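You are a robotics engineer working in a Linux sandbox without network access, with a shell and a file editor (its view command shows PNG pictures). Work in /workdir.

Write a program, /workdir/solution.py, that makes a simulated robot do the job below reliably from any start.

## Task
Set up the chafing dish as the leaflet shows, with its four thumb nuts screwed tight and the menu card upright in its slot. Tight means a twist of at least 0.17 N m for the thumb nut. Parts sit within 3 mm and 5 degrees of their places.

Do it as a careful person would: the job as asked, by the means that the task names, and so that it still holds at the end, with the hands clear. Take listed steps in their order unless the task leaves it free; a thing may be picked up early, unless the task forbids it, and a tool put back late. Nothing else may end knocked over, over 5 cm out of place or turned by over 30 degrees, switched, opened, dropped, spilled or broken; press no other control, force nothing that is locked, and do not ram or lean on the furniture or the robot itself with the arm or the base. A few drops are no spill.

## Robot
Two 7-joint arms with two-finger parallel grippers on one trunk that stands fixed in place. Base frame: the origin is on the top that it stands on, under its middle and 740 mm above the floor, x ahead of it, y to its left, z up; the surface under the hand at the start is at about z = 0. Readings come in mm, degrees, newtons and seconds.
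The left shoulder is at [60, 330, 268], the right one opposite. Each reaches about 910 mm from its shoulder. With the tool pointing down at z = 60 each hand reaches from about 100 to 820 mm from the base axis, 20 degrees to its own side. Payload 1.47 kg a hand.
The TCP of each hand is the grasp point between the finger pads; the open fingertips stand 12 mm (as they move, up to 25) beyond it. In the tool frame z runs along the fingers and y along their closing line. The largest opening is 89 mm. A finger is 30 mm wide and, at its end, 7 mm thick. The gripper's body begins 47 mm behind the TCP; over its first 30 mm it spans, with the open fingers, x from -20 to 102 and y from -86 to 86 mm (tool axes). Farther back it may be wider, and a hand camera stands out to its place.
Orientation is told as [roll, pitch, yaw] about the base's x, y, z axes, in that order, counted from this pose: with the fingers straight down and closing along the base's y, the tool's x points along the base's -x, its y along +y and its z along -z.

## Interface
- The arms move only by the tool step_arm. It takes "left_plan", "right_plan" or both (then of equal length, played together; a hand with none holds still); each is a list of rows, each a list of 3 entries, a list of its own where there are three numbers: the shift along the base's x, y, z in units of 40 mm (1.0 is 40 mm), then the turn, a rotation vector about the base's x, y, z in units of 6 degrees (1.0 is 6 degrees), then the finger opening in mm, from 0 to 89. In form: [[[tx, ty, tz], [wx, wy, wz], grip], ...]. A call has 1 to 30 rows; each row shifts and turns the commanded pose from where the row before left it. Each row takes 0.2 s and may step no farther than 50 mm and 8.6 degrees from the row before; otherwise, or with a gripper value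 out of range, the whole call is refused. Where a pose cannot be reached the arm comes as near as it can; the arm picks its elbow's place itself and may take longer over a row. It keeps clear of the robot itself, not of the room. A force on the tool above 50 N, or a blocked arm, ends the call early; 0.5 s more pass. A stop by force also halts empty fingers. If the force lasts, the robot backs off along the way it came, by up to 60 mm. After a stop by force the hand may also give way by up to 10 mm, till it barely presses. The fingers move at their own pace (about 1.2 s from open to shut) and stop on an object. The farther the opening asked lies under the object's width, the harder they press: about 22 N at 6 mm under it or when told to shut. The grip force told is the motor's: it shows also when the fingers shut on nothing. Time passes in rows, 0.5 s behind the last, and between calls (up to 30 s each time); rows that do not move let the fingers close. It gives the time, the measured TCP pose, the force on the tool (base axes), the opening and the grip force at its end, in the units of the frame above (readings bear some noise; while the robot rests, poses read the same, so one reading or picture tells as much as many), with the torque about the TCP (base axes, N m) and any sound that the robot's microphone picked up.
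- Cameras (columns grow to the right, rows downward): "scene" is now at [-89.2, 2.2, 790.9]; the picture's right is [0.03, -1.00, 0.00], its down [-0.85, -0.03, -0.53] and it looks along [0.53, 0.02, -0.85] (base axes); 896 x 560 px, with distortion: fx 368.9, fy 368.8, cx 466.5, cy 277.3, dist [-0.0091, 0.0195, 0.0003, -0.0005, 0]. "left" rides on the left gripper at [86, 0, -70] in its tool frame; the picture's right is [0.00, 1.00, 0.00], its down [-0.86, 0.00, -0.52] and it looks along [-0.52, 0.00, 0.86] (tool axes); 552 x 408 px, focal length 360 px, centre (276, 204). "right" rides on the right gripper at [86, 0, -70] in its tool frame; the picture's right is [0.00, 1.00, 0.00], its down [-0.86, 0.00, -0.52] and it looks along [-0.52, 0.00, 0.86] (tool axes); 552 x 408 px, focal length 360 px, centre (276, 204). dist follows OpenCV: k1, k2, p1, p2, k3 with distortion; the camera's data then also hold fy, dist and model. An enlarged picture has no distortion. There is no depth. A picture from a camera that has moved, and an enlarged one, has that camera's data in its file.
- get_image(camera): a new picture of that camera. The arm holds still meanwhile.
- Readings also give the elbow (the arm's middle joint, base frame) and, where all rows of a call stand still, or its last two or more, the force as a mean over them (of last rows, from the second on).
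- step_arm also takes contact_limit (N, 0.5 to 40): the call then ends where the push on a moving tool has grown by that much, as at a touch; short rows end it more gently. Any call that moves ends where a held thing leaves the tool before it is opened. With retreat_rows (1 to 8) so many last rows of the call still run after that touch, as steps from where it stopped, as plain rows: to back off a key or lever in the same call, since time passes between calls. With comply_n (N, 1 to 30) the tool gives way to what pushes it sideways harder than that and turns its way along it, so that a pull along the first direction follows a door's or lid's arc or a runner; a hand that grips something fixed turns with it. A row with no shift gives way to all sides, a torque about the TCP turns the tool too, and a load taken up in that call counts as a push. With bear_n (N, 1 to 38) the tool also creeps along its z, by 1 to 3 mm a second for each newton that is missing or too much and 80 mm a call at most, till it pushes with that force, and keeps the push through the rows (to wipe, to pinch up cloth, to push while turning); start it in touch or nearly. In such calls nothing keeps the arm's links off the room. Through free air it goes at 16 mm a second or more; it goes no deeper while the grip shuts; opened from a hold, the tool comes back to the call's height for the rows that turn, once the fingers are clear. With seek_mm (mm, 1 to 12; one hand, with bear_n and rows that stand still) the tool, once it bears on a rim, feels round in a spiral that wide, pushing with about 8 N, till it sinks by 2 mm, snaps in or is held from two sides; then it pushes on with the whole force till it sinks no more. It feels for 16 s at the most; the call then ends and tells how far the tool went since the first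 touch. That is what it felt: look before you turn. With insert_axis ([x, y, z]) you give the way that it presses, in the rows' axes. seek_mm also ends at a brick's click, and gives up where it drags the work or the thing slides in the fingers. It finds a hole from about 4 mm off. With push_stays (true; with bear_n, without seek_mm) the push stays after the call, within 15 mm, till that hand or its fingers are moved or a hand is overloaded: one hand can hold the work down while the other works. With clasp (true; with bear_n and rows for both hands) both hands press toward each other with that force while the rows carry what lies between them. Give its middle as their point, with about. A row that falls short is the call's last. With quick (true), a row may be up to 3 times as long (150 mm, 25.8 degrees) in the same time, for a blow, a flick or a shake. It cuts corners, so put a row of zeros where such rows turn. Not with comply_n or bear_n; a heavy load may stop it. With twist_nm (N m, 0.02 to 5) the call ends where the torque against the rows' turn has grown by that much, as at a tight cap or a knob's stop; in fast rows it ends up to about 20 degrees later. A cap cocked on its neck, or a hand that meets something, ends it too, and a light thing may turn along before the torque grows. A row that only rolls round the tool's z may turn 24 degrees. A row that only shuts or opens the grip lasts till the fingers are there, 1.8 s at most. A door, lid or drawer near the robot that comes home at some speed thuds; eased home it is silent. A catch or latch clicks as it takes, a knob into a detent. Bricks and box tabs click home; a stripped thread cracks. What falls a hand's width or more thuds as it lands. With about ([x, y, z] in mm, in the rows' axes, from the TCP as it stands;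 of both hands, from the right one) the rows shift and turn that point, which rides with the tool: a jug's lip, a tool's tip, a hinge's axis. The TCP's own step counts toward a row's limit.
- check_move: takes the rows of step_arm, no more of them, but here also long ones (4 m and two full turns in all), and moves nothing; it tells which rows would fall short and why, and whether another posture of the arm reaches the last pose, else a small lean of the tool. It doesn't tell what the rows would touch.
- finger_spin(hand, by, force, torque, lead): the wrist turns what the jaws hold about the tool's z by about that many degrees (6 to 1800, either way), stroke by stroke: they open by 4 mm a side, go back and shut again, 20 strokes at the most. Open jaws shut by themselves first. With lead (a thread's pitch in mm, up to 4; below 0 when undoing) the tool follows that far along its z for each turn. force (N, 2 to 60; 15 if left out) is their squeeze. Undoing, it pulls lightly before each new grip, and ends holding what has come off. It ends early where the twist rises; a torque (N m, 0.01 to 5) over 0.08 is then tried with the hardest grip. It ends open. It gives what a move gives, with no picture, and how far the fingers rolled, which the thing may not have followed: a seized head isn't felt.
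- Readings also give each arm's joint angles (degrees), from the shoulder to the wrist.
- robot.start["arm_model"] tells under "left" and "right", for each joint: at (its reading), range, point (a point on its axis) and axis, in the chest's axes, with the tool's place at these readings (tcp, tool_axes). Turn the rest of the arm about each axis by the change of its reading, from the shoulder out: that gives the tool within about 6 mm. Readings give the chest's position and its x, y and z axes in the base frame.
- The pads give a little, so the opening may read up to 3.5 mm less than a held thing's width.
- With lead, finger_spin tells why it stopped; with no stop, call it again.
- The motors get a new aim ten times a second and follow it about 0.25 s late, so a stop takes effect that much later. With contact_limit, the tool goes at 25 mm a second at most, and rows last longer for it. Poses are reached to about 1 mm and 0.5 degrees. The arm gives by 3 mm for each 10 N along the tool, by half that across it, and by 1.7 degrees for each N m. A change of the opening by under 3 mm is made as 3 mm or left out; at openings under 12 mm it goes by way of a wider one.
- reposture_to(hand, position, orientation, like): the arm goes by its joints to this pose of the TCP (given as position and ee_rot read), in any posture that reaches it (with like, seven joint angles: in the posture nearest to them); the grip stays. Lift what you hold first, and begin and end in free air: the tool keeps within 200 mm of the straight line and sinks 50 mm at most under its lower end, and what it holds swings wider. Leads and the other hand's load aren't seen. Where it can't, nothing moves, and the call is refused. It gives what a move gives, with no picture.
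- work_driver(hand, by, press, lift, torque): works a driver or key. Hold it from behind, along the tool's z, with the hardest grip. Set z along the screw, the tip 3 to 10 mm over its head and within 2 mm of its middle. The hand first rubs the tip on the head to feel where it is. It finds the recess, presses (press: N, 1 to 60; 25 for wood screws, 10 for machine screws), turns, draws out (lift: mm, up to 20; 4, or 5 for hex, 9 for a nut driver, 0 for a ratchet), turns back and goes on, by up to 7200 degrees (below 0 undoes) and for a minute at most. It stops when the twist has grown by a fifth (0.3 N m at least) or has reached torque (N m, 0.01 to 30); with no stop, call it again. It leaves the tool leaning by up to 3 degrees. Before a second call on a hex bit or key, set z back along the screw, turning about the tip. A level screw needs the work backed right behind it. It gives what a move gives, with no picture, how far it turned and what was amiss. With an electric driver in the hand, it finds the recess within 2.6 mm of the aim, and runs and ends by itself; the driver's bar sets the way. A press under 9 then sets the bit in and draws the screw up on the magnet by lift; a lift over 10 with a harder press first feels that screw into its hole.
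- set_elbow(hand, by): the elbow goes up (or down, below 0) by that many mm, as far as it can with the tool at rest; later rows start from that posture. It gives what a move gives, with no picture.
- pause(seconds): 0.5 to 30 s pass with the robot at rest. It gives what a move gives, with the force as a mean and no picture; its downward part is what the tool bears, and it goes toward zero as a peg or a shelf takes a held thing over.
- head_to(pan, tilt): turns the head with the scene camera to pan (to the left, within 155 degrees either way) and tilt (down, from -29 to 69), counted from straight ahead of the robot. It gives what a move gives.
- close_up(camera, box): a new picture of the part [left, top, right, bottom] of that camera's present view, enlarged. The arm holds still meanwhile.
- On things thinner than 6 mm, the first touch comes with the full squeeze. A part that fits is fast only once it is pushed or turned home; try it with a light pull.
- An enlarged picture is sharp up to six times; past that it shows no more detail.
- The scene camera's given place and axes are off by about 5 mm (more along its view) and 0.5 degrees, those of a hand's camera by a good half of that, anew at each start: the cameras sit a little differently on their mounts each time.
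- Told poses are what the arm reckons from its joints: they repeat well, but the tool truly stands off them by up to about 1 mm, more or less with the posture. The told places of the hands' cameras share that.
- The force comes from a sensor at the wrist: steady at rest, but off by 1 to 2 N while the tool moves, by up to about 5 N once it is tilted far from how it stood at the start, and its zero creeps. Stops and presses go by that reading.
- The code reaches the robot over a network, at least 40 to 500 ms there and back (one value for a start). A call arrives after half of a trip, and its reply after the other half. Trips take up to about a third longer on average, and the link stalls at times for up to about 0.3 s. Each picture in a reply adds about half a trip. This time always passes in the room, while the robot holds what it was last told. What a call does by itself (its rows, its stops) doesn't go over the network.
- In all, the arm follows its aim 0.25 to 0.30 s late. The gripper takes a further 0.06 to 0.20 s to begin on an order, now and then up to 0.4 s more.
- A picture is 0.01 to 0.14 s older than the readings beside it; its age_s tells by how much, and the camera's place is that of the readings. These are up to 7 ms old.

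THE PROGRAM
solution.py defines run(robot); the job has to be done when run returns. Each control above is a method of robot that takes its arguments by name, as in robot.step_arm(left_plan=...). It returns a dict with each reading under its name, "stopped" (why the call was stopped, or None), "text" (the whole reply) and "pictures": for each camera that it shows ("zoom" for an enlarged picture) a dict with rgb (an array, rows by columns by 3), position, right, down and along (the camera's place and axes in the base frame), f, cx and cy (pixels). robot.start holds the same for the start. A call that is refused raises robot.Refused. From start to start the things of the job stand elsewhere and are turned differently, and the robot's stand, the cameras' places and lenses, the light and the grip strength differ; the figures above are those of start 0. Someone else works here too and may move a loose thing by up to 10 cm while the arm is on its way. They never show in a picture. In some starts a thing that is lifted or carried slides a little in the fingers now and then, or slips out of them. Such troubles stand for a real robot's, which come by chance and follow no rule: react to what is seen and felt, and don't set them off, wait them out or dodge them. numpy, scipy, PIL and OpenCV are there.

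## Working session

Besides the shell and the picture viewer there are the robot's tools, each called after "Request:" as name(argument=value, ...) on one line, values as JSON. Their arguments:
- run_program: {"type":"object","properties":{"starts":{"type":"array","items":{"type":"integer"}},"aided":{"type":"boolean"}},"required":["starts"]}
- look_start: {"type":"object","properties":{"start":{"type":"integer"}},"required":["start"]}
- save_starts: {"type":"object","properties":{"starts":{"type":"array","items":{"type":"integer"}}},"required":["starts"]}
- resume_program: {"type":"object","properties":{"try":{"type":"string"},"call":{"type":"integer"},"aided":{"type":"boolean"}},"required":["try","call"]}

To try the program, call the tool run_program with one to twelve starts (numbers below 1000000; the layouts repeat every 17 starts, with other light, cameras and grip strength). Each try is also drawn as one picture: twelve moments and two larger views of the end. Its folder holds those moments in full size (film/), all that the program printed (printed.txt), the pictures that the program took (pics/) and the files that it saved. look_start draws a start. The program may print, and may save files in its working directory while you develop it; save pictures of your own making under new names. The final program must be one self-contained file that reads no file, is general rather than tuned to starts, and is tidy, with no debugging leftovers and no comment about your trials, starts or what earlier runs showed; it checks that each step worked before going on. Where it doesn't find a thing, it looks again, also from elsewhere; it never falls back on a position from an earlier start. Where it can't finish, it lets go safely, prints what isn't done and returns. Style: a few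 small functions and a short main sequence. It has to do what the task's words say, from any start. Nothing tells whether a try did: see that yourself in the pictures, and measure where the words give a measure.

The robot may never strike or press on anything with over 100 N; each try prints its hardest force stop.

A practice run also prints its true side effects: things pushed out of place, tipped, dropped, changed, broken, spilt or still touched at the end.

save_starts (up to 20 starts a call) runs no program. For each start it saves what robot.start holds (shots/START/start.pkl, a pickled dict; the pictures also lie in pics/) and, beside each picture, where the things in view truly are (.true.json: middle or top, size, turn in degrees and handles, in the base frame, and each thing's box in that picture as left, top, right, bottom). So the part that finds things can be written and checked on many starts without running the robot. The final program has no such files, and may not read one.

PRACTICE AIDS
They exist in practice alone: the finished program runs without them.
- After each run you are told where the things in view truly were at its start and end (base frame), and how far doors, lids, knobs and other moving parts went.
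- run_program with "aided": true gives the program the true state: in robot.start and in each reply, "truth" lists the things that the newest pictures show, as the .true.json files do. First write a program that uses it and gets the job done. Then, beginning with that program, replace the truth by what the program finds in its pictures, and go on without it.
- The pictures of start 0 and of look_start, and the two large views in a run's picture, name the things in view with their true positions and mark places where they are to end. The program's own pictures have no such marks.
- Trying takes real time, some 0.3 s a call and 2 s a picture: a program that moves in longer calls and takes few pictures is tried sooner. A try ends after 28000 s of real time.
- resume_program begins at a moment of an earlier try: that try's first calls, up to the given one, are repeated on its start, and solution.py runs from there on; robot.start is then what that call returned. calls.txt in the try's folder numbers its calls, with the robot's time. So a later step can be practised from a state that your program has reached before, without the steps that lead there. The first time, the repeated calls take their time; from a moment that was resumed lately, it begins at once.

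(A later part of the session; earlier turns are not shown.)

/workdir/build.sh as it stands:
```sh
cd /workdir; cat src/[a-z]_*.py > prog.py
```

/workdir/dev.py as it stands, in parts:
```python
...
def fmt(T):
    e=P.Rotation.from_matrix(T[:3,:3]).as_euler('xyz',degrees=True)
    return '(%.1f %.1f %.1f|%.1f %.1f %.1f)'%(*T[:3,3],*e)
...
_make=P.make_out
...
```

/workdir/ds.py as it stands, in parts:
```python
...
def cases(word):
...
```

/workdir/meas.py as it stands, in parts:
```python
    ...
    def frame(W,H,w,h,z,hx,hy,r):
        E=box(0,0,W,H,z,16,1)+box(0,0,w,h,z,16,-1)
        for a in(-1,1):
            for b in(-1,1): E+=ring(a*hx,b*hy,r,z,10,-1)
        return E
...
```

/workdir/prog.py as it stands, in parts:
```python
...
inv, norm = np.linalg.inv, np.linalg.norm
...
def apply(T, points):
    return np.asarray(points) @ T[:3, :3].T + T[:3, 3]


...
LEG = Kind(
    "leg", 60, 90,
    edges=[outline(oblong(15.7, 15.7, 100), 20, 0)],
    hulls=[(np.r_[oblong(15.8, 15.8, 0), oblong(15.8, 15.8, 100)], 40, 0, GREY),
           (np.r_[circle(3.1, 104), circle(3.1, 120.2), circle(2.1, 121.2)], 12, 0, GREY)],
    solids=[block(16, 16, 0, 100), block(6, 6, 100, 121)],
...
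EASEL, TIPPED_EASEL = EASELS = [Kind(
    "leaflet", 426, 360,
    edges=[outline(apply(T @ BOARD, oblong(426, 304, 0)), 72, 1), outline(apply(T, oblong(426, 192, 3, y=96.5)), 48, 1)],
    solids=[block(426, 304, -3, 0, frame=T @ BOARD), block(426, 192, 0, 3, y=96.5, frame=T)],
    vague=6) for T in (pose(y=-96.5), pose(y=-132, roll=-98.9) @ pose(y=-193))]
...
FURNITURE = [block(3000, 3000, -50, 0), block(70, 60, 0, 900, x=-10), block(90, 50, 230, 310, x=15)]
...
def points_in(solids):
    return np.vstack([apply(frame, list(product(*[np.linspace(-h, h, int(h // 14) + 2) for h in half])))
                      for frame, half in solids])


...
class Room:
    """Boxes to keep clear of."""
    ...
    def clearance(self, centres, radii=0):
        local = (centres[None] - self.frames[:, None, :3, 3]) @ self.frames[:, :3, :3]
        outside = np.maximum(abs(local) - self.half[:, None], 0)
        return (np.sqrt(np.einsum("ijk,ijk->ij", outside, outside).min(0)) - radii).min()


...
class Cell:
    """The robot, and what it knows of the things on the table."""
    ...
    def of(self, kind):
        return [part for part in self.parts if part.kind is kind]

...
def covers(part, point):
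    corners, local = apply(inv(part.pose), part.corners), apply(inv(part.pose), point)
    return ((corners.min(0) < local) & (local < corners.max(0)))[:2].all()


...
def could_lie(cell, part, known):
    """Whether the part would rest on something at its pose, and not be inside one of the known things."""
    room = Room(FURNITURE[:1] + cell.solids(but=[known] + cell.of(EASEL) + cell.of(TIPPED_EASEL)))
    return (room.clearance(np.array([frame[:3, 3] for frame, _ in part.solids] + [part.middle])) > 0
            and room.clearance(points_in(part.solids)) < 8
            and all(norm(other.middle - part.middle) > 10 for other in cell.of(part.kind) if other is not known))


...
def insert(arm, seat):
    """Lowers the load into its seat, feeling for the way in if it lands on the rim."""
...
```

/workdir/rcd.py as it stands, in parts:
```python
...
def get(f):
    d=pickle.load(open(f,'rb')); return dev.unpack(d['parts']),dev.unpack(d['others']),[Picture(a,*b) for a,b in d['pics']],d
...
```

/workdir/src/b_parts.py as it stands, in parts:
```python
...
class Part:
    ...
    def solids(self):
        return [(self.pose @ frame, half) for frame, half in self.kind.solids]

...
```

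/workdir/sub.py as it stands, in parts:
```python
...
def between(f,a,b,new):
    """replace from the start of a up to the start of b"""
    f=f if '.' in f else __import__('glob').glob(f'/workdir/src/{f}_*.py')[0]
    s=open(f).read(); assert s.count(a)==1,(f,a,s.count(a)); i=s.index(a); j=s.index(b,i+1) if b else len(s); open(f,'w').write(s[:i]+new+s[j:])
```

```bash
cd /workdir && cat src/h_steps* src/i_job*; cat dev.py devsol.py
```

```text
# ---------------------------------------------------------------- the steps

TIGHT = 0.27
LOOSE_FITS = (PAN, DISH, LID)                       # their seats don't centre them
SLOT = pose(0, -102, 12)
SHIFTS = [point[:2] for far in (30, 50, 70) for point in circle(far, 0)[::3]]


def loose_parts(cell, kind):
    return [part for part in cell.of(kind) if part.root is not cell.tray]


def draw_nearer(cell, part, seat):
    """Slides a large part to where it is easier to take; for the frame, the pan is slid out of its way first."""
    if part.kind is FRAME and bother(cell, part, seat) > 120:
        for pan in loose_parts(cell, PAN):
            ease(cell, pan, SHIFTS, lambda: 2 * max(0, 80 - gap_between(pan.solids, part.solids)))
    if ease(cell, part, SHIFTS, lambda: bother(cell, part, seat)):
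        review(cell)


def rake_out(cell, part):
    """Rakes a small part that has fallen to where the hand has more room; tells whether there is such a place."""
    room, column = Room(FURNITURE[1:] + cell.solids(but=[part])), np.outer([50, 80, 110], [0, 0, 1])
    return part.kind.size < 100 and ease(cell, part, SHIFTS, lambda: 400 - 3 * min(90, room.clearance(part.middle + column)))


def fetch(cell, seat):
    """Takes up a part for the seat, one that has fallen on other things first; tells which arm has it."""
    complete(cell, [seat.kind])
    for part in loose_parts(cell, seat.kind):
        if part.kind.size > 200 and part.pose[2, 3] < 1:
            draw_nearer(cell, part, seat)
    for _ in range(4):
        loose = loose_parts(cell, seat.kind)
        astray = [part for part in loose if not part.base and (part.pose[2, 3] > 1 or lean(part.pose) > 1)]
        for parts in filter(None, [[part] for part in astray] + [[part for part in loose if part not in astray]]):
            plan = plan_move(cell, parts, seat.pose, seat.rise)
            if plan:
                pick(plan)
                return plan.arm
            if relay(cell, parts[0], seat) or not parts[0].base and rake_out(cell, parts[0]):
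                review(cell)
                break
        else:
            break
    for part in loose_parts(cell, seat.kind)[:1]:
        part.lost = True
    raise Trouble(f"no {seat.kind.name} can be brought to its place")


def lies_in(part, seat, slack, tilt=4, high=3):
    """Whether the part lies in the seat: within `slack` sideways, twice as many degrees turned, `tilt` and `high`."""
    miss = inv(nearest_like(part.kind, seat.pose, part.pose)) @ part.pose
    return (norm(miss[:2, 3]) < slack and abs(miss[2, 3]) < high and lean(miss) < tilt
            and abs(heading(miss[:3, 0])) < 2 * slack)


def note_seated(part, seat):
    """Notes the part as seated; one that fits loosely is taken to be where it was seen."""
    goal = nearest_like(part.kind, seat.pose, part.pose)
    part.pose = levelled(part.pose, goal[2, 3]) if part.kind in LOOSE_FITS else goal
    part.base, part.lost = seat.base, False


def gauge(cell, part, picture):
    """Measures in one picture just how the tray, the frame and a part on them lie to each other."""
    stand = cell.group(cell.tray)
    for body in [[part]] + [[one for one in stand if one.kind in kinds] for kinds in ((FRAME, NUT), (TRAY, CAN))]:
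        refit(cell, body, [picture], STILL, reach=2)


def inspect(arm, seat, part):
    """Sees that the part has gone into its seat, and just where it sits."""
    cell, part.pose, part.base = arm.cell, nearest_like(part.kind, seat.pose, part.pose), None
    picture = overlook(arm, part, cell.tray.pose[:3, 1]) if part.kind.size > 100 else arm.look()
    sight(arm, picture, seat.pose[2, 3])
    pictures = [arm.look(part.corners) if part.kind is NUT else picture] + head_views(cell, part)
    found = refit(cell, [part], pictures, [2, 2, 0.5, 0.3, 0.3, 2])
    if not (found and lies_in(part, seat, 6) and (found.quality > 0.6 or part.kind in (CAN, LEG, NUT))):
        raise missing(part)
    if part.kind in LOOSE_FITS:
        part.pose = levelled(part.pose, seat.pose[2, 3])
        gauge(cell, part, picture)


def centre(cell, seat, part):
    """Slides a part that fits loosely till it is near both the middle of its seat and its place on the tray."""
    x, _, z = (inv(cell.tray.pose) @ seat.pose)[:3, 3]
    seats = seat, replace(seat, base=cell.tray, local=pose(53 * round(x / 53), 0, z))
    while part.nudges < 5 and not all(lies_in(part, one, 1.4 + 0.2 * part.nudges) for one in seats):
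        part.nudges += 1
        goal = levelled(sum(nearest_like(part.kind, one.pose, part.pose) for one in seats) / 2, part.pose[2, 3])
        plan = plan_drag(cell, part, goal)
        if plan:
            cell.park(but=plan.arm)
            drag(plan, goal)
            inspect(plan.arm, seat, part)


def put_part(cell, seat):
    part = next((part for part in loose_parts(cell, seat.kind) if lies_in(part, seat, 6, 2.5)), None)
    if not part:
        arm = fetch(cell, seat)
        part = arm.load
        deliver(arm, seat)
        part.lost = True
        withdraw(arm)
        inspect(arm, seat, part)
    if part.kind in LOOSE_FITS:
        centre(cell, seat, part)
    note_seated(part, seat)


def spin_tight(arm, seat):
    """Spins the nut between the fingers down its stud till it is tight, unwinding the wrist for each go."""
    upright, unwound = seat.pose @ from_above(0, 0, 5, 0, 24.5)[4].grasp, min(UNWOUND, arm.side * arm.joints[6])
    for _ in range(6):
        back, level = arm.side * arm.joints[6] - unwound, max(arm.tool[2, 3], upright[2, 3])
        for _ in range(2 if back > 15 else 0):
            glide(arm, pose(*seat.pose[:2, 3], level, heading(-arm.tool[:3, 0]) + back / 2) @ DOWN)
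        reply = arm.order("finger_spin", hand=arm.name, by=1080, force=15, torque=TIGHT, lead=1)
        arm.opening = float(arm.read("finger_gap"))
        if "torque asked" in (reply["stopped"] or ""):
            return
    raise Trouble("the thumb nut doesn't get tight")


def put_nut(cell, seat):
    start = Seat(NUT, seat.base, seat.local @ pose(z=6), 3, 2.2)
    nut, arm = next((nut for nut in loose_parts(cell, NUT) if lies_in(nut, start, 8, 10, 8)), None), None
    if not nut:
        arm = fetch(cell, start)
        nut = arm.load
        deliver(arm, start)
        arm.load, nut.lost = None, True
        if lean(arm.tool @ DOWN) > 3:
            withdraw(arm)
            arm.park()
            arm = None
    if not arm:
        nut.pose = levelled(start.pose, np.clip(nut.pose[2, 3], seat.pose[2, 3], start.pose[2, 3]))
        plan = plan_move(cell, [nut], nut.pose, RISE, [hold for hold in NUT.holds if lean(hold.grasp @ DOWN) < 1], False)
        if not plan:
            raise Trouble("the thumb nut can't be reached from straight above")
        approach(plan)
        arm = plan.arm
    spin_tight(arm, seat)
    withdraw(arm)
    inspect(arm, seat, nut)
    note_seated(nut, seat)


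def beside_slot(cell, y, z, gap):
    """Brings a hand to the slot's side of the stand, the fingers' narrow sides at y and their tips at z on the tray."""
    ways = []
    for arm, tilt in product(cell.arms, (0, 8, -8)):
        local = pose(0, y, z, 90, tilt) @ DOWN @ pose(x=15.5, z=-fingertip(gap))
        way = arm.access(cell.tray.pose @ local, gap, 60, arm.room())
        if way:
            ways.append((way.cost + abs(tilt) + 10 * arm.parked, arm, local, way.joints))
    if not ways:
        raise Trouble("the slot's side of the stand can't be reached")
    _, arm, local, joints = min(ways, key=itemgetter(0))
    cell.park(but=arm)
    arm.travel(joints)
    arm.stay(gap=gap)
    sight(arm, arm.look(), 0)
    glide(arm, cell.tray.pose @ local, contact_limit=4)
    return arm


def along_tray(arm, x=0, y=0, z=0):
    return shifted(arm.tool, *arm.cell.tray.pose[:3, :3] @ [x, y, z])


def leaning_seat(cell):
    """The cost and the seat of wedging the card in its slot, leaning out for the hand to clear the frame."""
    ways = []
    for angle in (15, 17, 19):
        sunk = (4.8 - 4 * np.cos(np.radians(angle))) / np.sin(np.radians(angle))
        local = SLOT @ pose(y=-2.4, z=12, roll=angle) @ pose(y=2, z=-sunk)
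        seat = Seat(CARD, cell.tray, shifted(local, y=0.7), sunk, 1)
        ways.append((bother(cell, cell.of(CARD)[0], seat) + angle, seat))
    return min(ways, key=itemgetter(0))


def set_tray(cell):
    """Draws the empty tray nearer by its rings if its slot would be hard to reach with the frame on."""
    def cost():
        cell.parts.append(Part(FRAME, cell.tray.pose @ pose(z=112)))
        price = leaning_seat(cell)[0]
        cell.parts.pop()
        return price

    if cost() > 70:
        ease(cell, cell.tray, [38 * cell.tray.pose[:2, 1]], cost)


def wedge(arm, seat):
    """Lowers the leaning card into the slot's mouth."""
    if lower(arm, seat.pose[2, 3], 3) > seat.slack:
        arm.slide(along_tray(arm, y=-2), pace=0.5, bear_n=3, **PRESS)


def stand_up(arm):
    """Pushes the leaning card upright and then down; tells whether it has gone to the slot's bottom."""
    arm.slide(along_tray(arm, y=21), pace=1.5, contact_limit=3)
    for y, z in ((-5, 0), (0, 25), (18, 0)):
        glide(arm, along_tray(arm, 0, y, z))
    arm.slide(along_tray(arm, z=-22), pace=2, contact_limit=4)
    return arm.tool[2, 3] - fingertip(arm.opening) < 70


def jog(arm):
    """Nudges the card, which stands between the open fingers, off either end of its slot."""
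    ends = [along_tray(arm, x) for x in (-11.5, 11.5, 0)]
    for T in ends:
        arm.slide(T, pace=1.5, contact_limit=2)


def put_card(cell, seat):
    """Leans the card into the slot's mouth, as the frame leaves the hand no room over it, then pushes it upright."""
    card = cell.of(CARD)[0]
    if not lies_in(card, seat, 15, 30, 15):
        leaning = leaning_seat(cell)[1]
        arm = fetch(cell, leaning)
        deliver(arm, leaning, wedge)
        card.lost = True
        withdraw(arm)
    if not lies_in(card, seat, 3, 4, 2):
        arm = beside_slot(cell, -126, 60, 20)
        card.pose, card.lost = seat.pose, True
        if not stand_up(arm):
            withdraw(arm)
            arm = beside_slot(cell, -99, 31, 89)
            jog(arm)
        withdraw(arm)
        inspect(arm, seat, card)
    note_seated(card, seat)


# ---------------------------------------------------------------- the job

def steps(cell):
    """The seats of each of the leaflet's steps, in its order."""
    tray, frame, pan = cell.tray, cell.of(FRAME)[0], cell.of(PAN)[0]
    yield [Seat(CAN, tray, pose(x, 0, 12), 12, 6) for x in (-55, 55)]
    yield [Seat(LEG, tray, pose(x, y, 12), 22, 5) for x, y in SOCKETS]
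    yield [Seat(FRAME, tray, pose(z=112), 21, 7)]
    yield [Seat(NUT, frame, pose(x, y, 12), 9, 7.5) for x, y in SOCKETS]
    yield [Seat(PAN, frame, pose(z=-31), 43, 12)]
    yield [Seat(DISH, pan, pose(x, 0, 4), 66, 11) for x in (-53, 53)]
    yield [Seat(LID, pan, inv(pan.pose) @ dish.pose @ pose(z=56.5), 8, 3.5) for dish in cell.of(DISH)]
    yield [Seat(CARD, tray, SLOT, 12, 2)]


def open_seats(cell):
    """The seats that are not yet filled, in the leaflet's order and the farthest first."""
    for seats in steps(cell):
        for seat in sorted(seats, key=lambda seat: -norm(seat.pose[:2, 3])):
            if not any(part.base is seat.base and distance(part.pose, seat.pose) < 10 for part in cell.of(seat.kind)):
                yield seat


def persist(cell, step, *arguments):
    """Does a step, starting afresh after each mishap; tells whether it got done."""
    for _ in range(7):
        try:
            clear_hands(cell)
            review(cell)
            step(cell, *arguments)
            return True
        except Trouble as trouble:
            print(f"Trying again: {trouble}")
    return False


def fill(cell, seat):
    if not persist(cell, {NUT: put_nut, CARD: put_card}.get(seat.kind, put_part), seat):
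        raise Trouble(f"the {seat.kind.name} doesn't get into its place")


def run(robot):
    cell = Cell(robot)
    try:
        get_ready(cell)
        persist(cell, set_tray)
        while seat := next(open_seats(cell), None):
            fill(cell, seat)
    except Trouble as trouble:
        print(f"Giving up: {trouble}")
        left = [seat.kind for seat in open_seats(cell)] if cell.spots else [CAN, LEG, FRAME, NUT, PAN, DISH, LID, CARD]
        print("Not in place:", ", ".join(kind.name for kind in left))
    with suppress(Trouble):
        clear_hands(cell)
"""dev harness: logging proxy, overlays, state pickles"""
import sys,time,pickle,os,traceback,importlib
import numpy as np, cv2
import prog as P
np.set_printoptions(precision=2,suppress=True,linewidth=200)
LOG=None; N=[0]; TRUTH={}
def log(*a):
    global LOG
    if LOG is None: LOG=open('log.txt','w')
    print(*a,file=LOG,flush=True)
def fmt(T):
    e=P.Rotation.from_matrix(T[:3,:3]).as_euler('xyz',degrees=True)
    return '(%.1f %.1f %.1f|%.1f %.1f %.1f)'%(*T[:3,3],*e)
class Proxy:
    def __init__(s,robot): s.r=robot; s.start=robot.start; s.Refused=robot.Refused; s.t0=time.time(); s.keep(robot.start)
    def keep(s,r):
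        for t in r.get('truth') or []:
            if isinstance(t,dict): TRUTH.setdefault('last',[]).append(t)
    def __getattr__(s,name):
        def f(**k):
            N[0]+=1; d={}
            for a,v in k.items():
                if a.endswith('_plan'):
                    v2=np.array([r[0]+r[1] for r in v]).sum(0)*[40,40,40,6,6,6]; d[a[0]]=f'{len(v)}x{v2.round(1)} g{v[-1][2]:.0f}'
                elif a in('like','orientation','position','box'): d[a[:3]]=np.round(v).astype(int).tolist()
                else: d[a]=v
            head=f'#{N[0]} {name} '+' '.join(f'{a}={v}' for a,v in d.items())
            try: r=getattr(s.r,name)(**k)
            except s.r.Refused as e: log(head,'REFUSED',e); raise
            h=k.get('hand') or ('left' if 'left_plan' in k else 'right' if 'right_plan' in k else None)
            TRUTH['last']=[]; s.keep(r)
            if h:
                extra=[l for l in r['text'].split('\n') if not any(l.startswith(p) for p in('time','left_','right_','chest','head pan','truth'))]
                if 'leant' in r['text']: log('== LEANT',r['text'].split('leant')[1].split('\n')[0])
                log(head,f"\n     t{r.get('time')}/{time.time()-s.t0:.0f}",r.get(h+'_position'),r.get(h+'_ee_rot'),'F',r.get(h+'_force'),'M',r.get(h+'_wrist_torque'),'gap',r.get(h+'_finger_gap'),r.get(h+'_finger_force'),*extra)
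            else: log(head)
            return r
        return f
def draw(im,pic,parts,col,solids=()):
    for u,v in pic.edges(parts,solids)[1]:
        if abs(u)<5000 and abs(v)<5000: cv2.circle(im,(int((u-.5)*16),int((v-.5)*16)),14,col,-1,cv2.LINE_AA,4)
_init=P.Picture.__init__
def init(s,data,*a,**k):
    _init(s,data,*a,**k); s.im=data['rgb'][:,:,::-1].copy(); s.n=N[0]; s.args=({k:v for k,v in data.items()},a); s.truth=TRUTH.get('last') or []
P.Picture.__init__=init
_refit=P.refit; SAVE=[True]
_fit=P.fit; LAST=[None]
def fit(*a,**k):
    LAST[0]=_fit(*a,**k); LAST.append(LAST[0]); return LAST[0]
P.fit=fit
def near(part,truth):
    c=P.apply(P.inv(part.pose),part.corners); c=P.apply(part.pose,(c.min(0)+c.max(0))/2)
    t=[a for a in truth if a.get('name','').endswith(part.kind.name)]
    if not t: return ''
    a=min(t,key=lambda a:P.norm(c-a['centre'])); per=part.kind.period or 1
    return f"err{(c-a['centre']).round(1)} yaw{(P.heading(part.pose[:3,0])-a['yaw']+per/2)%per-per/2:.1f} tilt{a['tilt']}"
def refit(cell,parts,pictures,*a,**k):
    before=[p.moved(P.EYE) for p in parts]; t=time.time()
    if SAVE[0]:
        os.makedirs('o',exist_ok=True)
        if SAVE[0]=='all': pickle.dump(dict(parts=pack(before),others=pack([p for p in cell.parts if p not in parts]),pics=[p.args for p in pictures],a=a,k=k),open(f'o/{N[0]:04d}_{parts[0].kind.name.split()[-1]}.pkl','wb'))
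    del LAST[1:]; r=_refit(cell,parts,pictures,*a,**k); f=max(LAST[1:],key=P.QUALITY)
    after=[p.moved(f.move) for p in before]
    log('   fit',parts[0].kind.name,len(parts),'OK' if r else 'FAIL',f'q{f.quality:.2f} n{f.count}',fmt(after[0].pose),'d',after[0].pose[:3,3]-before[0].pose[:3,3],P.turn_between(P.EYE,f.move),near(after[0],pictures[-1].truth),f'{time.time()-t:.1f}s',*(['mount',fmt(f.mount)] if 'mount_spread' in k else []))
    if SAVE[0]:
        for pic in pictures:
            draw(pic.im,pic,after,(0,0,255) if r else (255,0,255),cell.solids(but=parts)); cv2.imwrite(f'o/{pic.n:04d}.jpg',pic.im)
    return r
P.refit=refit
KINDS={k.name:k for k in vars(P).values() if isinstance(k,P.Kind)}
KINDS.update(junk=P.NUT,leaflet=P.EASELS[0],tipped=P.EASELS[1])
def pack(parts): return [dict(vars(p),kind='tipped' if p.kind is P.EASELS[1] else p.kind.name,base=parts.index(p.base) if p.base in parts else None) for p in parts]
def unpack(ps):
    out=[P.Part(KINDS[p['kind']],p['pose']) for p in ps]
    for q,p in zip(out,ps):
        vars(q).update({k:v for k,v in p.items() if k not in('kind','base','seated')})
        if p.get('base') is not None: q.base=out[p['base']]
    return out
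def save(cell,name):
    os.makedirs('s',exist_ok=True)
    d=dict(parts=pack(cell.parts),mount=cell.mount,head=cell.head,state={k:v for k,v in cell.state.items() if k not in('pictures','truth')},n=N[0],
      arms=[(a.mount,a.opening,cell.parts.index(a.load) if a.load else None,a.carried,a.width) for a in cell.arms],extra={k:v for k,v in vars(cell).items() if k not in('robot','state','parts','arms','mount','head')})
    pickle.dump(d,open(f's/{name}.pkl','wb')); log('== SAVED',name,'at call',N[0])
class Fake:
    Refused=Exception
def load(robot,path):
    d=pickle.load(open(path if path[0]=='/' else '/workdir/runs/'+path,'rb'))
    if robot is None: robot=Fake(); robot.start=d['state']
    cell=P.Cell.__new__(P.Cell); cell.robot=robot; cell.state={**d['state'],**robot.start}; cell.parts=unpack(d['parts']); cell.mount,cell.head=d['mount'],d['head']
    vars(cell).update(d.get('extra',{}))
    cell.arms=[P.Arm(cell,n) for n in P.SIDES]; N[0]=d['n']
    for a,(m,o,l,c,*w) in zip(cell.arms,d['arms']): a.width=(w or [0])[0]; a.mount,a.opening,a.load,a.carried=m,o,None if l is None else cell.parts[l],c
    return cell
def guard(fn):
    def run(robot):
        try: fn(Proxy(robot))
        except Exception as e:
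            log(traceback.format_exc()); print('EXC',repr(e))
    return run
def resume(robot):
    """loads the saved state whose time is that of robot.start"""
    import glob
    k=os.getcwd().split('_start')[-1].split('_')[0]
    best=None
    for f in sorted(glob.glob(f'/workdir/runs/*_start{k}/s/*.pkl'),reverse=True):
        st=pickle.load(open(f,'rb'))['state']
        e=sum(abs(np.array(st[h+'_joint angles'])-robot.start[h+'_joint angles']).sum() for h in P.SIDES)+abs(st['time']-robot.start['time'])*.2
        if best is None or e<best[0]: best=e,f
    log('resume',best); return load(robot,best[1])

_plan=P.plan_move
def plan_move(cell,parts,goal,*a,**k):
    t=time.time(); plan=_plan(cell,parts,goal,*a,**k)
    if plan: log('== PLAN',plan.part.kind.name,plan.arm.name,round(plan.cost),fmt(plan.hold.grasp@P.DOWN),plan.joints.round(),round(time.time()-t,1))
    else: log('== NO PLAN',parts[0].kind.name,fmt(goal),round(time.time()-t,1))
    return plan
P.plan_move=plan_move
_detect=P.detect
def detect(cell,group,picture,area,*a,**k):
    t=time.time(); r=_detect(cell,group,picture,area,*a,**k)
    log('   detect',group[0].kind.name,np.round(area),[fmt(T) for T in r[:4]],f'{time.time()-t:.1f}s')
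    if SAVE[0]:
        os.makedirs('o',exist_ok=True)
        for T in r: draw(picture.im,picture,[p.moved(T) for p in group],(0,255,0))
        cv2.imwrite(f'o/{picture.n:04d}.jpg',picture.im)
        if SAVE[0]=='all': pickle.dump(dict(parts=pack(group),others=pack(cell.parts),pics=[picture.args],a=(area,*a),k=k),open(f'o/{picture.n:04d}_detect.pkl','wb'))
    return r
P.detect=detect

def _print(*a): log('== PRINT',*a)
SKIP=[]; DROP={}; RNG=[None]
def short(kind): return kind.name.split()[-1]
def job(cell,until=None):
    RNG[0]=np.random.default_rng(int(abs(sum(cell.state['left_joint angles']))*1000+time.time())%99999); skipped=[]; last=None
    while True:
        seat=next((s for s in P.open_seats(cell) if short(s.kind) not in SKIP and not any(k is s.kind and P.distance(T,s.pose)<9 for k,T in skipped)),None)
        if not seat or seat.kind is until: break
        if seat.kind is not last: P.clear_hands(cell); save(cell,short(seat.kind)); last=seat.kind
        try: P.fill(cell,seat); log('== DONE',seat.kind.name,'call',N[0],'t',cell.state['time'])
        except P.Trouble as e:
            log('== FAILED',e); print('FAILED',e); save(cell,'failed')
            if not DROP or short(seat.kind) not in('can','nut','lid','card'): break
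            P.clear_hands(cell); skipped.append((seat.kind,seat.pose))
            bad=[p for p in cell.of(seat.kind) if p.lost] or P.loose_parts(cell,seat.kind)[:1]
            for p in bad:
                p.lost=False; p.kind=P.Kind('junk',p.kind.size,0,p.kind.edges,p.kind.solids,p.kind.hulls); KINDS['junk']=p.kind
    P.clear_hands(cell)
def full(until=None):
    @guard
    def run(robot):
        P.print=_print; SAVE[0]='all'; cell=P.Cell(robot); P.get_ready(cell); save(cell,"ready"); P.persist(cell,P.set_tray); job(cell,until)
    return run
def resumed(until=None):
    @guard
    def run(robot):
        P.print=_print; SAVE[0]='all'; job(resume(robot),until)
    return run

_carry=P.carry; DROPPED=[]
def carry(arm,goal,rise):
    """lets go of the load somewhere on its way, to practise recovery"""
    part=arm.load
    if part not in DROPPED and P.distance(part.pose,goal)>120:
        DROPPED.append(part)
        if RNG[0].random()<DROP.get(short(part.kind),0):
            path=[arm.joints]+arm.route(P.way_over(arm,goal,rise)[1])
            dense=np.vstack([np.linspace(a,b,int(abs(a-b)[:6].max()/1.5)+2) for a,b in zip(path,path[1:])]); i=RNG[0].integers(len(dense))
            if i>2: arm.travel(dense[i])
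            d=(P.link_frames(arm.side,dense[min(i+5,len(dense)-1)])[7]-arm.tool)[:3,3]/4/40
            arm.cell.call('step_arm',**{arm.name+'_plan':[[d.tolist(),[0,0,0],min(89,arm.width+14)]]*4})
            arm.cell.call('step_arm',**{arm.name+'_plan':[[[0,0,0],[0,0,0],0]]}); part.pose=arm.tool@arm.carried
            log('== INJECT',part.kind.name,fmt(part.pose)); raise P.Trouble('injected drop')
    return _carry(arm,goal,rise)
P.carry=carry
def truths(kind,pics):
    return sorted({(tuple(a['centre']),a['yaw'],a['tilt']) for p in pics for a in p.truth if a.get('name','').endswith(kind.name)})
_any=P.search_anyhow; PICS=[None]
def search_anyhow(kind,pictures,point,*a):
    PICS[0]=pictures; return _any(kind,pictures,point,*a)
P.search_anyhow=search_anyhow
_make=P.make_out
def make_out(cell,part,point):
    t=time.time(); r=_make(cell,part,point); pics=PICS[0]; seen=r and P.Part(part.kind,r[1])
    log('== MAKE',part.kind.name,point.round(),len(pics)-1,*([f'q{r[0]:.2f}',seen.middle.round(1),f'lean{P.lean(r[1]):.0f}'] if r else ['NONE']),'truth',min(truths(part.kind,pics),key=lambda a:P.norm(a[0]-(seen.middle if r else point)),default=None),f'{time.time()-t:.0f}s')
    pickle.dump(dict(parts=pack([part]),others=pack([p for p in cell.parts if p is not part]),pics=[p.args for p in pics],a=(point,),truth=truths(part.kind,pics)),open(f'o/{pics[0].n:04d}_make.pkl','wb'))
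    for pic in pics:
        if r: draw(pic.im,pic,[seen],(0,0,255),cell.solids(but=[part]))
        cv2.imwrite(f'o/{pic.n:04d}.jpg',pic.im)
    return r
P.make_out=make_out
_places=P.changed_places
def changed_places(cell,part,picture):
    r=_places(cell,part,picture); log('== PLACES',part.kind.name,'lost' if part.lost else 'doubted',part.middle.round(),[p.round().astype(int).tolist() for p in r],'truth',[t for t in truths(part.kind,[picture]) if not any(P.norm(p.middle-t[0])<9 for p in cell.of(part.kind) if p is not part)])
    im=picture.im.copy(); im[P.differences(cell.before,picture),2]=255; os.makedirs('o',exist_ok=True); cv2.imwrite(f'o/{picture.n:04d}.jpg',im)
    pickle.dump(dict(parts=pack([part]),others=pack([p for p in cell.parts if p is not part]),pics=[cell.before.args,picture.args]),open(f'o/{picture.n:04d}_diff.pkl','wb'))
    return r
P.changed_places=changed_places

_check=P.check_load
def check_load(arm,more=()):
    before=arm.load.moved(P.EYE); pics=[]; look=arm.look; head=arm.cell.look
    def spy(*a): pics.append(look(*a)); return pics[-1]
    def spy2(*a): pics.append(head(*a)); return pics[-1]
    arm.look=spy; arm.cell.look=spy2; ok=False
    try: _check(arm,more); ok=True
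    finally:
        del arm.look, arm.cell.look
        if pics:
            pics+=more
            part=arm.load; solids=arm.cell.solids(but=[part]); fs=[_fit([part],[pic],np.full(6,.01),solids=solids,reach=1) for pic in pics]
            log('   load',part.kind.name,'OK' if ok else 'FAIL',*[f'q{f.quality:.2f} n{f.count}' for f in fs],fmt(part.pose),'d',(part.pose[:3,3]-before.pose[:3,3]).round(1),P.turn_between(before.pose,part.pose).round(1),near(part,pics[0].truth+pics[-1].truth),f'vs{P.lean(part.pose):.0f}')
            for pic in pics: draw(pic.im,pic,[part],(0,0,255) if ok else (255,0,255),solids); cv2.imwrite(f'o/{pic.n:04d}.jpg',pic.im)
            pickle.dump(dict(parts=pack([before]),others=pack([p for p in arm.cell.parts if p is not part]),pics=[pic.args for pic in pics],a=([1.5,.3,5,2,6,2],),k=dict(axes=P.finger_axes(arm),reach=8),truth=truths(part.kind,pics)),open(f'o/{pics[0].n:04d}_load.pkl','wb'))
P.check_load=check_load

def nospin():
    """nuts are only set on their studs"""
    P.spin_tight=lambda arm,seat:None; _inspect=P.inspect
    P.inspect=lambda arm,seat,part:_inspect(arm,P.Seat(P.NUT,seat.base,seat.local@P.pose(z=7),4,2) if part.kind is P.NUT else seat,part)
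def start(): return int(os.getcwd().split('_start')[-1].split('_')[0])
import sys; sys.path.insert(0,'/workdir')
import dev
def run(robot):
    dev.full()(robot)
```

```bash
cd /workdir && cat mk.py rcd.py sub.py; export OMP_NUM_THREADS=1; python mk.py leg 36 38 39 40 41 42 43 2>&1 | cut -c1-220
```

```text
"""re-runs recorded make_out cases: mk.py WORD"""
import sys,time,warnings; warnings.simplefilter('ignore')
from rcd import *
from ds import cases
from at import LAB
dev.log=lambda *a:None
C=cases(sys.argv[1])
def test(i):
    f,p,q,l,t,tp=C[i]
    try: parts,others,pics,d=get(f)
    except Exception as e: return f'{f} {e!r}'
    part=parts[0]
    cell=P.Cell.__new__(P.Cell); cell.parts=parts+others; cell.look=lambda p:pics[0]; P.hand_views=lambda *a:pics[1:]
    r=dev._make(cell,part,d['a'][0]); seen=r and Part(part.kind,r[1])
    if part.kind is NUT and i<55: t=LAB[i]
    e=r and tp is not None and norm(seen.middle-tp)
    return f"{i}:"+(f'q{r[0]:.2f} l{lean(r[1]):.0f}' if r else "NONE")+f"/{t}"+(f' e{e:.0f}' if e and e<30 else '')
if __name__=='__main__':
    from multiprocessing import Pool
    print(' | '.join(Pool(2).map(test,list(map(int,sys.argv[2:])) or range(len(C)),1)).replace('q0.','q'))
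import dev,glob,pickle,sys,cv2
import prog as P
from prog import *
def get(f):
    d=pickle.load(open(f,'rb')); return dev.unpack(d['parts']),dev.unpack(d['others']),[Picture(a,*b) for a,b in d['pics']],d
def model(r1=10.4,z1=17.5,r2=11.9,z2=12.7,rh=12.3,top=20):
    NUT.edges=[outline(circle(r1,z1),16,0),outline(circle(r2,z2),16,0),outline(circle(4.4,0),12,0)]
    NUT.hulls=[(np.r_[circle(rh,0),circle(rh,z2),circle(r1,z1),circle(3,top)],32,1,YELLOW)]
if __name__=='__main__':
    model(); ims=[]
    fs=sorted(glob.glob('runs/028_start86/o/*_nut.pkl'))[4:9]+sorted(glob.glob('runs/031_start108/o/*_nut.pkl'))[4:7]
    for f in fs:
        parts,others,pics,d=get(f); r=dev._fit(parts,pics[:1],ON_TABLE,reach=6); n=parts[0].moved(r.move); im=pics[0].im
        dev.draw(im,pics[0],[n],(0,0,255)); cv2.putText(im,f'{f[-12:-8]} {r.quality:.2f}',(5,20),0,.7,(0,255,255),2); ims.append(cv2.resize(im,(420,310)))
    cv2.imwrite('v/a.png',np.vstack([np.hstack(ims[:4]),np.hstack(ims[4:8])]))
import json,os
def pic(run,n):
    calls=[l.split() for l in open(f'runs/{run}/calls.txt')]; pc=[int(c[0]) for c in calls if c[-1] in('close_up','get_image')]
    fs=sorted((f for f in glob.glob(f'runs/{run}/pics/*.png') if '/000_' not in f),key=lambda f:int(os.path.basename(f).split('_')[0])); f=fs[pc.index(n)]
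    j=json.load(open(f[:-3]+'json')); j['rgb']=cv2.imread(f)[:,:,::-1]; return Picture(j)
def sub(f,a,b):
    f=f if '.' in f else __import__('glob').glob(f'/workdir/src/{f}_*.py')[0]
    s=open(f).read(); assert s.count(a)==1,(f,a,s.count(a)); open(f,'w').write(s.replace(a,b))
def between(f,a,b,new):
    """replace from the start of a up to the start of b"""
    f=f if '.' in f else __import__('glob').glob(f'/workdir/src/{f}_*.py')[0]
    s=open(f).read(); assert s.count(a)==1,(f,a,s.count(a)); i=s.index(a); j=s.index(b,i+1) if b else len(s); open(f,'w').write(s[:i]+new+s[j:])
36:q71 l100/None | 38:q67 l46/None | 39:q70 l13/None | 40:q76 l42/None | 41:q79 l90/None | 42:q80 l39/None | 43:q73 l19/None
```

```bash
cd /workdir && export OMP_NUM_THREADS=1; (time python fake.py) > /tmp/fake.txt 2>&1; tail -40 /tmp/fake.txt | cut -c1-250
```

```text
0: 17
   frame (12, 'slide') calls48 48s ['cost 100>32', 'cost 137>45', 'side120']
1: 17
   tray (45, 'travel') calls13 4s ['cost 1014>47']
   frame (45, 'travel') calls28 1s ['side0', 'side120', 'side240']
3: 17
   frame (-3, 'slide') calls54 46s ['cost 41>0', 'cost 999>168', 'side120', 'side240']
4: 17
   tray (45, 'travel') calls13 11s ['cost 1014>33']
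   frame (0, 'travel') calls56 51s ['cost 159>60', 'cost 58>0', 'side120', 'side240']
5: 17
   frame (5, 'travel') calls30 4s ['side0', 'side120', 'side240']
6: 17
   frame (4, 'slide') calls53 31s ['cost 187>95', 'cost 88>0', 'side120', 'side240']
7: 17
   frame (3, 'slide') calls54 72s ['cost 191>54', 'cost 86>0', 'side120', 'side240']
8: 17
   tray (45, 'travel') calls13 10s ['cost 1014>31']
   frame (7, 'slide') calls30 12s ['cost 87>87', 'side120', 'side240']
   pan (26, 'travel') calls43 25s ['cost 59>12']
9: 17
   frame (16, 'slide') calls38 18s ['cost 49>30', 'side120', 'side240']
10: 17
   tray (45, 'travel') calls13 10s ['cost 1014>31']
   frame (10, 'slide') calls56 48s ['cost 223>52', 'cost 70>0', 'side120', 'side240']
11: 17
   leg (13, 'slide') calls16 1s []
   frame (13, 'slide') calls46 47s ['cost 122>29', 'cost 86>0', 'side120']
12: 17
   frame (4, 'travel') calls41 32s ['cost 101>37', 'side120', 'side240']
   pan (29, 'slide') calls42 15s ['cost 60>6']
13: 17
   tray (45, 'travel') calls13 5s ['cost 1014>43']
   frame (23, 'travel') calls29 1s ['side0', 'side120', 'side240']
16: 17
   frame (-2, 'travel') calls43 18s ['cost 56>27', 'side120', 'side240']

real	7m52.725s
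user	15m17.820s
sys	0m6.701s
```

```bash
cd /workdir && export OMP_NUM_THREADS=1; cat > /tmp/a.py <<'E'
import sys; sys.path.insert(0,'/workdir')
import warnings; warnings.simplefilter('ignore')
from rcd import *
from ds import cases
dev.log=lambda *a:None
C=cases('leg')
for i in (36,38,40,41):
    f=C[i][0]; parts,others,pics,d=get(f); part=parts[0]
    cell=P.Cell.__new__(P.Cell); cell.parts=parts+others; cell.look=lambda p:pics[0]; P.hand_views=lambda *a:pics[1:]
    r=dev._make(cell,part,d['a'][0])
    print(i,f,d['a'][0],Part(LEG,r[1]).middle,[(dev.fmt(p.pose),p.kind is EASEL) for p in others if p.kind.name=='leaflet'],len(pics))
E
python /tmp/a.py; cat cr.py; cat fake.py | head -70
```

```text
36 runs/039_start180/o/1238_make.pkl [ 292.16 -179.83   10.  ] [ 313.45 -220.06   10.92] [('(336.1 -361.5 0.0|0.0 0.0 133.4)', True)] 4
38 runs/039_start180/o/1310_make.pkl [ 313.13 -220.78   14.36] [ 298.87 -249.72   44.57] [('(336.1 -361.5 0.0|0.0 0.0 133.4)', True)] 4
40 runs/039_start180/o/1334_make.pkl [ 307.61 -210.08   14.19] [ 305.33 -248.51   38.91] [('(336.1 -361.5 0.0|0.0 0.0 133.4)', True)] 4
41 runs/039_start180/o/1346_make.pkl [ 299.12 -245.42   45.31] [ 307.39 -210.19   15.39] [('(336.1 -361.5 0.0|0.0 0.0 133.4)', True)] 4
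"""cr.py RUN:CALL ... : crops round the truth (or the found point) in the hand views of make_out records"""
import sys,glob,os
from rcd import *
rows=[]; S=int(os.environ.get('S',200))
for a in sys.argv[1:]:
    run,n,*xyz=a.split(':'); fs=sorted(glob.glob(f'runs/*_start{run}/o/*_make.pkl')); fs=[f for f in fs if f.split('/')[1]==fs[-1].split('/')[1]]
    f=[f for f in fs if int(f[-13:-9])<=int(n)][-1]
    parts,others,pics,d=get(f); p=np.array(list(map(float,xyz))) if xyz else np.array(min(d['truth'],key=lambda t:norm(t[0]-d['a'][0]))[0]); row=[]
    for pic in pics[1:4]:
        u,v=pic.project(p); r=pic.scale(p)*parts[0].kind.span*.65
        M=np.array([[S/2/r,0,S/2-u*S/2/r],[0,S/2/r,S/2-v*S/2/r]]); row.append(cv2.warpAffine(pic.im,M,(S,S),flags=cv2.INTER_CUBIC))
    row+=[row[0]*0]*(3-len(row)); im=np.hstack(row); cv2.putText(im,a[:8],(2,14),0,.5,(0,255,255),1); rows.append(im)
rows+=[rows[0]*0]*(len(rows)%2)
cv2.imwrite('v/a.png',np.vstack([np.hstack(rows[i:i+2]) for i in range(0,len(rows),2)]))
"""offline: a kinematic stand-in for the robot, with vision stubbed out"""
import dev,lay,sys,time
import prog as P
from prog import *
class Fake:
    Refused=KeyError
    def __init__(s,cell,verbose=False): s.cell=cell; s.v=verbose; s.worst={}; s.n=0; s.path=[]; s.notes=[]
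    def put(s,arm,q,gap=None):
        T=link_frames(arm.side,q)[TOOL]
        r={f'{arm.name}_position':T[:3,3],f'{arm.name}_ee_rot':Rotation.from_matrix((T@DOWN)[:3,:3]).as_euler('xyz',degrees=True),f'{arm.name}_joint angles':q,'stopped':None,'time':0}
        if gap is not None: r[f'{arm.name}_finger_gap']=gap
        s.path.append(T[:3,3]); return r
    def watch(s,arm,q,what):
        c=arm.room().clearance(*placed_balls(arm.side,q,ARM_BALLS))
        if c<s.worst.get('arm',(99,))[0]: s.worst['arm']=(round(c),what)
    def reposture_to(s,hand,position,orientation,like):
        arm=s.cell.arms[hand=='right']; s.n+=1
        for q in np.linspace(arm.joints,like,8): s.watch(arm,q,'travel')
        if s.v: print('   rep',hand,np.round(like),np.round(position),np.round(orientation),arm.load and f'lean{lean(link_frames(arm.side,like)[7]@arm.carried):.0f} {(link_frames(arm.side,like)[7]@arm.carried)[:3,3].round()}')
        return s.put(arm,np.array(like))
    def finger_spin(s,hand,**k): return {'stopped':'torque asked'}
    def step_arm(s,left_plan=None,right_plan=None,about=None,**k):
        arm=s.cell.arms[right_plan is not None]; rows=left_plan or right_plan; q=arm.joints.copy(); T=arm.tool; s.n+=1; stop=None
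        for t,w,g in rows:
            T=shifted(from_twist(np.r_[0,0,0,6*np.array(w)])@shifted(T,*-T[:3,3]),*(T[:3,3]+40*np.array(t)))
            for _ in range(20):
                F=link_frames(arm.side,q); miss=np.r_[T[:3,3]-F[7,:3,3],200*np.radians(turn_between(F[7],T))]
                if abs(miss).max()<.02: break
                ax=np.array([F[i,:3,1] if i%2 else arm.side*F[i,:3,2] for i in range(7)])
                J=np.vstack([np.cross(ax,F[7,:3,3]-F[:7,:3,3]).T,200*ax.T]); d=np.degrees(J.T@np.linalg.solve(J@J.T+np.eye(6),miss))
                q=np.clip(q+d*min(1,5/abs(d).max()),*LIMITS)
            if abs(miss).max()>2 and not stop: stop=1; s.notes.append(f'short{abs(miss).max():.0f}@{sys._getframe(4).f_code.co_name}/{sys._getframe(5).f_code.co_name}')
            s.watch(arm,q,'slide')
        if s.v: print('   step',arm.name,np.round(q),np.round(T[:3,3]),g)
        return s.put(arm,q,g if g else s.width)
def stub(cell,verbose=False):
    R=cell.robot=Fake(cell,verbose)
    class Pic: fingers=[]
    P.Arm.look=P.Cell.look=lambda *a:Pic()
    P.refit=lambda *a,**k:Fit(EYE,1,99,EYE); P.is_upended=P.aligned=P.sight=P.check_load=lambda *a,**k:None
    P.review=lambda cell:[setattr(p,'lost',False) for p in cell.parts]; P.complete=lambda *a:None
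    if not hasattr(P,'_approach'): P._approach=P.approach
    def approach(plan): R.width=plan.hold.width; P._approach(plan)
    def lower(arm,level,limit=6): arm.slide(shifted(arm.tool,z=max(level,0)-arm.load.pose[2,3]),pace=10); return 0
    P.approach=approach; P.lower=lower
    if not hasattr(P,'_centre'): P._centre=P.centre
    def centre(cell,seat,part):
        part.pose=shifted(part.pose,1.2,1.2); P._centre(cell,seat,part)
        if part.nudges!=1: R.notes.append(f'nudges{part.nudges}')
    P.centre=centre
    if not hasattr(P,'_ease'): P._ease=P.ease
    def ease(cell,part,shifts,cost):
        c=cost(); r=P._ease(cell,part,shifts,cost)
        if c>37: R.notes.append(f'cost {c:.0f}>{cost():.0f}')
        return r
    P.ease=ease
    if not hasattr(P,'_view'): P._view=P.Arm.viewpoint
    def viewpoint(arm,point,span,*a,**k):
        r=P._view(arm,point,span,*a,**k)
        if r is None and not a: R.notes.append('noview')
        if r is not None and a: R.notes.append(f'side{a[0][0]}')
        return r
    P.Arm.viewpoint=viewpoint
    return R
def whole(i,verbose=None,plans=False):
    cell=lay.load(i); out=[]
    for x,y,_ in np.vstack([circle(r,0,*cell.of(NUT)[0].pose[:2,3]) for r in (50,70,90,120)]):
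        if len(cell.of(NUT))<4 and Room(cell.solids()).clearance(np.array([[x,y,10.]]))>38: cell.parts.append(Part(NUT,pose(x,y)))
    R=stub(cell); P.print=lambda *a:R.notes.append(str(a[0])[14:]); dev.log=lambda *a:R.notes.append(' '.join(map(str,a[1:5]))) if a[0]=='== PLAN' and plans else None
    P.carry=dev._carry; dev.RNG[0]=np.random.default_rng(0)
```

```bash
cd /workdir && export OMP_NUM_THREADS=1; cat > /tmp/a.py <<'E'
import sys; sys.path.insert(0,'/workdir')
import warnings; warnings.simplefilter('ignore')
from rcd import *
from ds import cases
dev.log=lambda *a:None
C=cases('leg')
for i in (36,38,39,40,41,42,43):
    f=C[i][0]; parts,others,pics,d=get(f); part=parts[0]
    cell=P.Cell.__new__(P.Cell); cell.parts=parts+others; cell.look=lambda p:pics[0]; P.hand_views=lambda *a:pics[1:]
    r=dev._make(cell,part,d['a'][0]); E=cell.of(EASEL)[0]
    print(i,apply(inv(E.solids[0][0])@r[1],[[0,0,0],[0,0,60],[0,0,120]]).round().tolist())
E
python /tmp/a.py; S=180 python cr.py 180:1238:313:-220:11 180:1310:299:-250:45 180:1334:305:-248:39 180:1346:307:-210:15; grep -n "INJECT\|PLACES" runs/039_start180/log.txt | tail -5 | cut -c1-250
```

```text
36 [[178.0, -126.0, 1.0], [119.0, -134.0, -7.0], [60.0, -142.0, -14.0]]
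38 [[150.0, -126.0, -39.0], [107.0, -90.0, -17.0], [64.0, -54.0, 5.0]]
39 [[122.0, -136.0, -69.0], [114.0, -90.0, -31.0], [106.0, -45.0, 8.0]]
40 [[143.0, -138.0, -34.0], [104.0, -98.0, -15.0], [64.0, -57.0, 4.0]]
41 [[190.0, -131.0, -3.0], [130.0, -132.0, -2.0], [70.0, -132.0, -2.0]]
42 [[143.0, -141.0, -33.0], [105.0, -98.0, -14.0], [68.0, -55.0, 4.0]]
43 [[112.0, -151.0, -51.0], [92.0, -103.0, -22.0], [72.0, -54.0, 7.0]]
2577:== PLACES leg lost [ 299. -246.   48.] [] truth [((358.0, 277.0, 11.0), 90.0, 88)]
2606:== PLACES leg lost [ 308. -210.   14.] [] truth [((358.0, 277.0, 11.0), 90.0, 88)]
2629:== PLACES leg lost [ 299. -245.   45.] [] truth [((358.0, 277.0, 11.0), 90.0, 88)]
2652:== PLACES leg lost [ 285. -234.   68.] [] truth [((358.0, 277.0, 11.0), 90.0, 88)]
2677:== PLACES leg lost [ 297. -252.   47.] [] truth [((358.0, 277.0, 11.0), 90.0, 88)]
```

View /workdir/v/a.png

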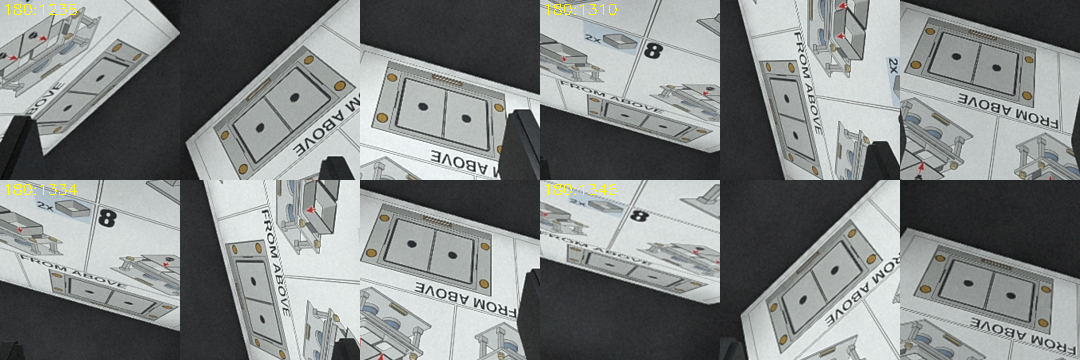

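```bash
cd /workdir && export OMP_NUM_THREADS=1; cat > /tmp/e.py <<'E'
from sub import *
between('f','def could_lie','def likeliest','''def could_lie(cell, part, known):
    """Whether the part would rest on something at its pose, and not be inside a known thing or print on the leaflet."""
    room = Room(FURNITURE[:1] + cell.solids(but=[known]))
    return (room.clearance(np.array([frame[:3, 3] for frame, _ in part.solids] + [part.middle])) > 0
            and room.clearance(points_in(part.solids)) < 8
            and not any(covers(other, part.middle) for other in cell.parts if other.kind in EASELS)
            and all(norm(other.middle - part.middle) > 10 for other in cell.of(part.kind) if other is not known))


''')
E
PYTHONPATH=. python /tmp/e.py; sh build.sh; time python mk.py leg; grep -n "INJECT\|PLACES\|MAKE" runs/039_start180/log.txt | grep leg | head -12 | cut -c1-250
```

```text
0:q76 l25/25 e1 | 1:q72 l34/33 e2 | 2:q75 l33/33 e1 | 3:q80 l33/33 e1 | 4:q77 l32/32 e1 | 5:q76 l32/32 e1 | 6:q76 l32/32 e1 | 7:q77 l32/32 e1 | 8:q78 l32/32 e1 | 9:q77 l25/25 e1 | 10:q70 l34/33 e1 | 11:q86 l1/0 e2 | 12:q77 l49/50 e1 | 13:q67 l102/102 e4 | 14:q56 l90/None | 15:q53 l85/None | 16:q82 l92/90 e3 | 17:q79 l90/90 e1 | 18:q79 l0/0 e1 | 19:q74 l90/90 e3 | 20:q74 l87/86 e1 | 21:q85 l0/0 e1 | 22:q75 l90/90 e4 | 23:q77 l90/90 e3 | 24:q47 l83/None | 25:q57 l2/0 e22 | 26:NONE/None | 27:q71 l110/110 e2 | 28:q78 l91/90 e4 | 29:q45 l95/None | 30:NONE/90 | 31:q68 l115/113 e4 | 32:q49 l89/88 e23 | 33:q59 l99/113 e8 | 34:q83 l90/90 e3 | 35:q52 l91/None | 36:NONE/None | 37:q81 l90/90 e2 | 38:NONE/None | 39:NONE/None | 40:NONE/None | 41:NONE/None | 42:NONE/None | 43:NONE/None | 44:q79 l89/90 e0
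1437:== INJECT leg (588.9 -31.0 80.4|1.1 -9.4 172.9)
1446:== PLACES leg lost [589. -31.  60.] [[756, -46, 10]] truth [((708.0, -59.0, 8.0), -56.0, 90)]
1467:== MAKE leg [756. -46.  10.] 3 q0.77 [707.9 -59.7  11.8] lean91 truth ((708.0, -59.0, 8.0), -56.0, 90) 20s
1502:== PLACES leg lost [662. -46.  60.] [[710, -53, 10]] truth [((737.0, -56.0, 8.0), -27.0, 90)]
1521:== MAKE leg [710. -53.  10.] 3 q0.67 [717.6 -47.6   8.9] lean92 truth ((737.0, -56.0, 8.0), -27.0, 90) 16s
1803:== PLACES leg lost [356. 351.  80.] [[387, 380, 10], [727, -48, 10]] truth [((356.0, 351.0, 61.0), -89.0, 180)]
1822:== MAKE leg [387. 380.  10.] 3 NONE truth ((356.0, 351.0, 61.0), -89.0, 180) 19s
1845:== MAKE leg [727. -48.  10.] 3 q0.45 [745.6 -27.2  31.8] lean90 truth ((789.0, -50.0, 66.0), 142.0, 0) 21s
1864:== MAKE leg [356. 351.  80.] 3 NONE truth ((356.0, 351.0, 61.0), -89.0, 180) 19s
1898:== PLACES leg lost [744. -27.  32.] [] truth [((356.0, 351.0, 61.0), -89.0, 180)]
1919:== MAKE leg [744. -27.  32.] 3 q0.59 [776.3 -47.9  53.7] lean1 truth ((789.0, -50.0, 66.0), 142.0, 0) 21s
1984:== PLACES leg doubted [786. -49.  66.] [[859, -52, 10], [561, 42, 10]] truth [((356.0, 351.0, 61.0), -89.0, 180), ((552.0, 34.0, 23.0), 45.0, 110)]
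real	1m25.978s
user	2m47.341s
sys	0m1.652s
```

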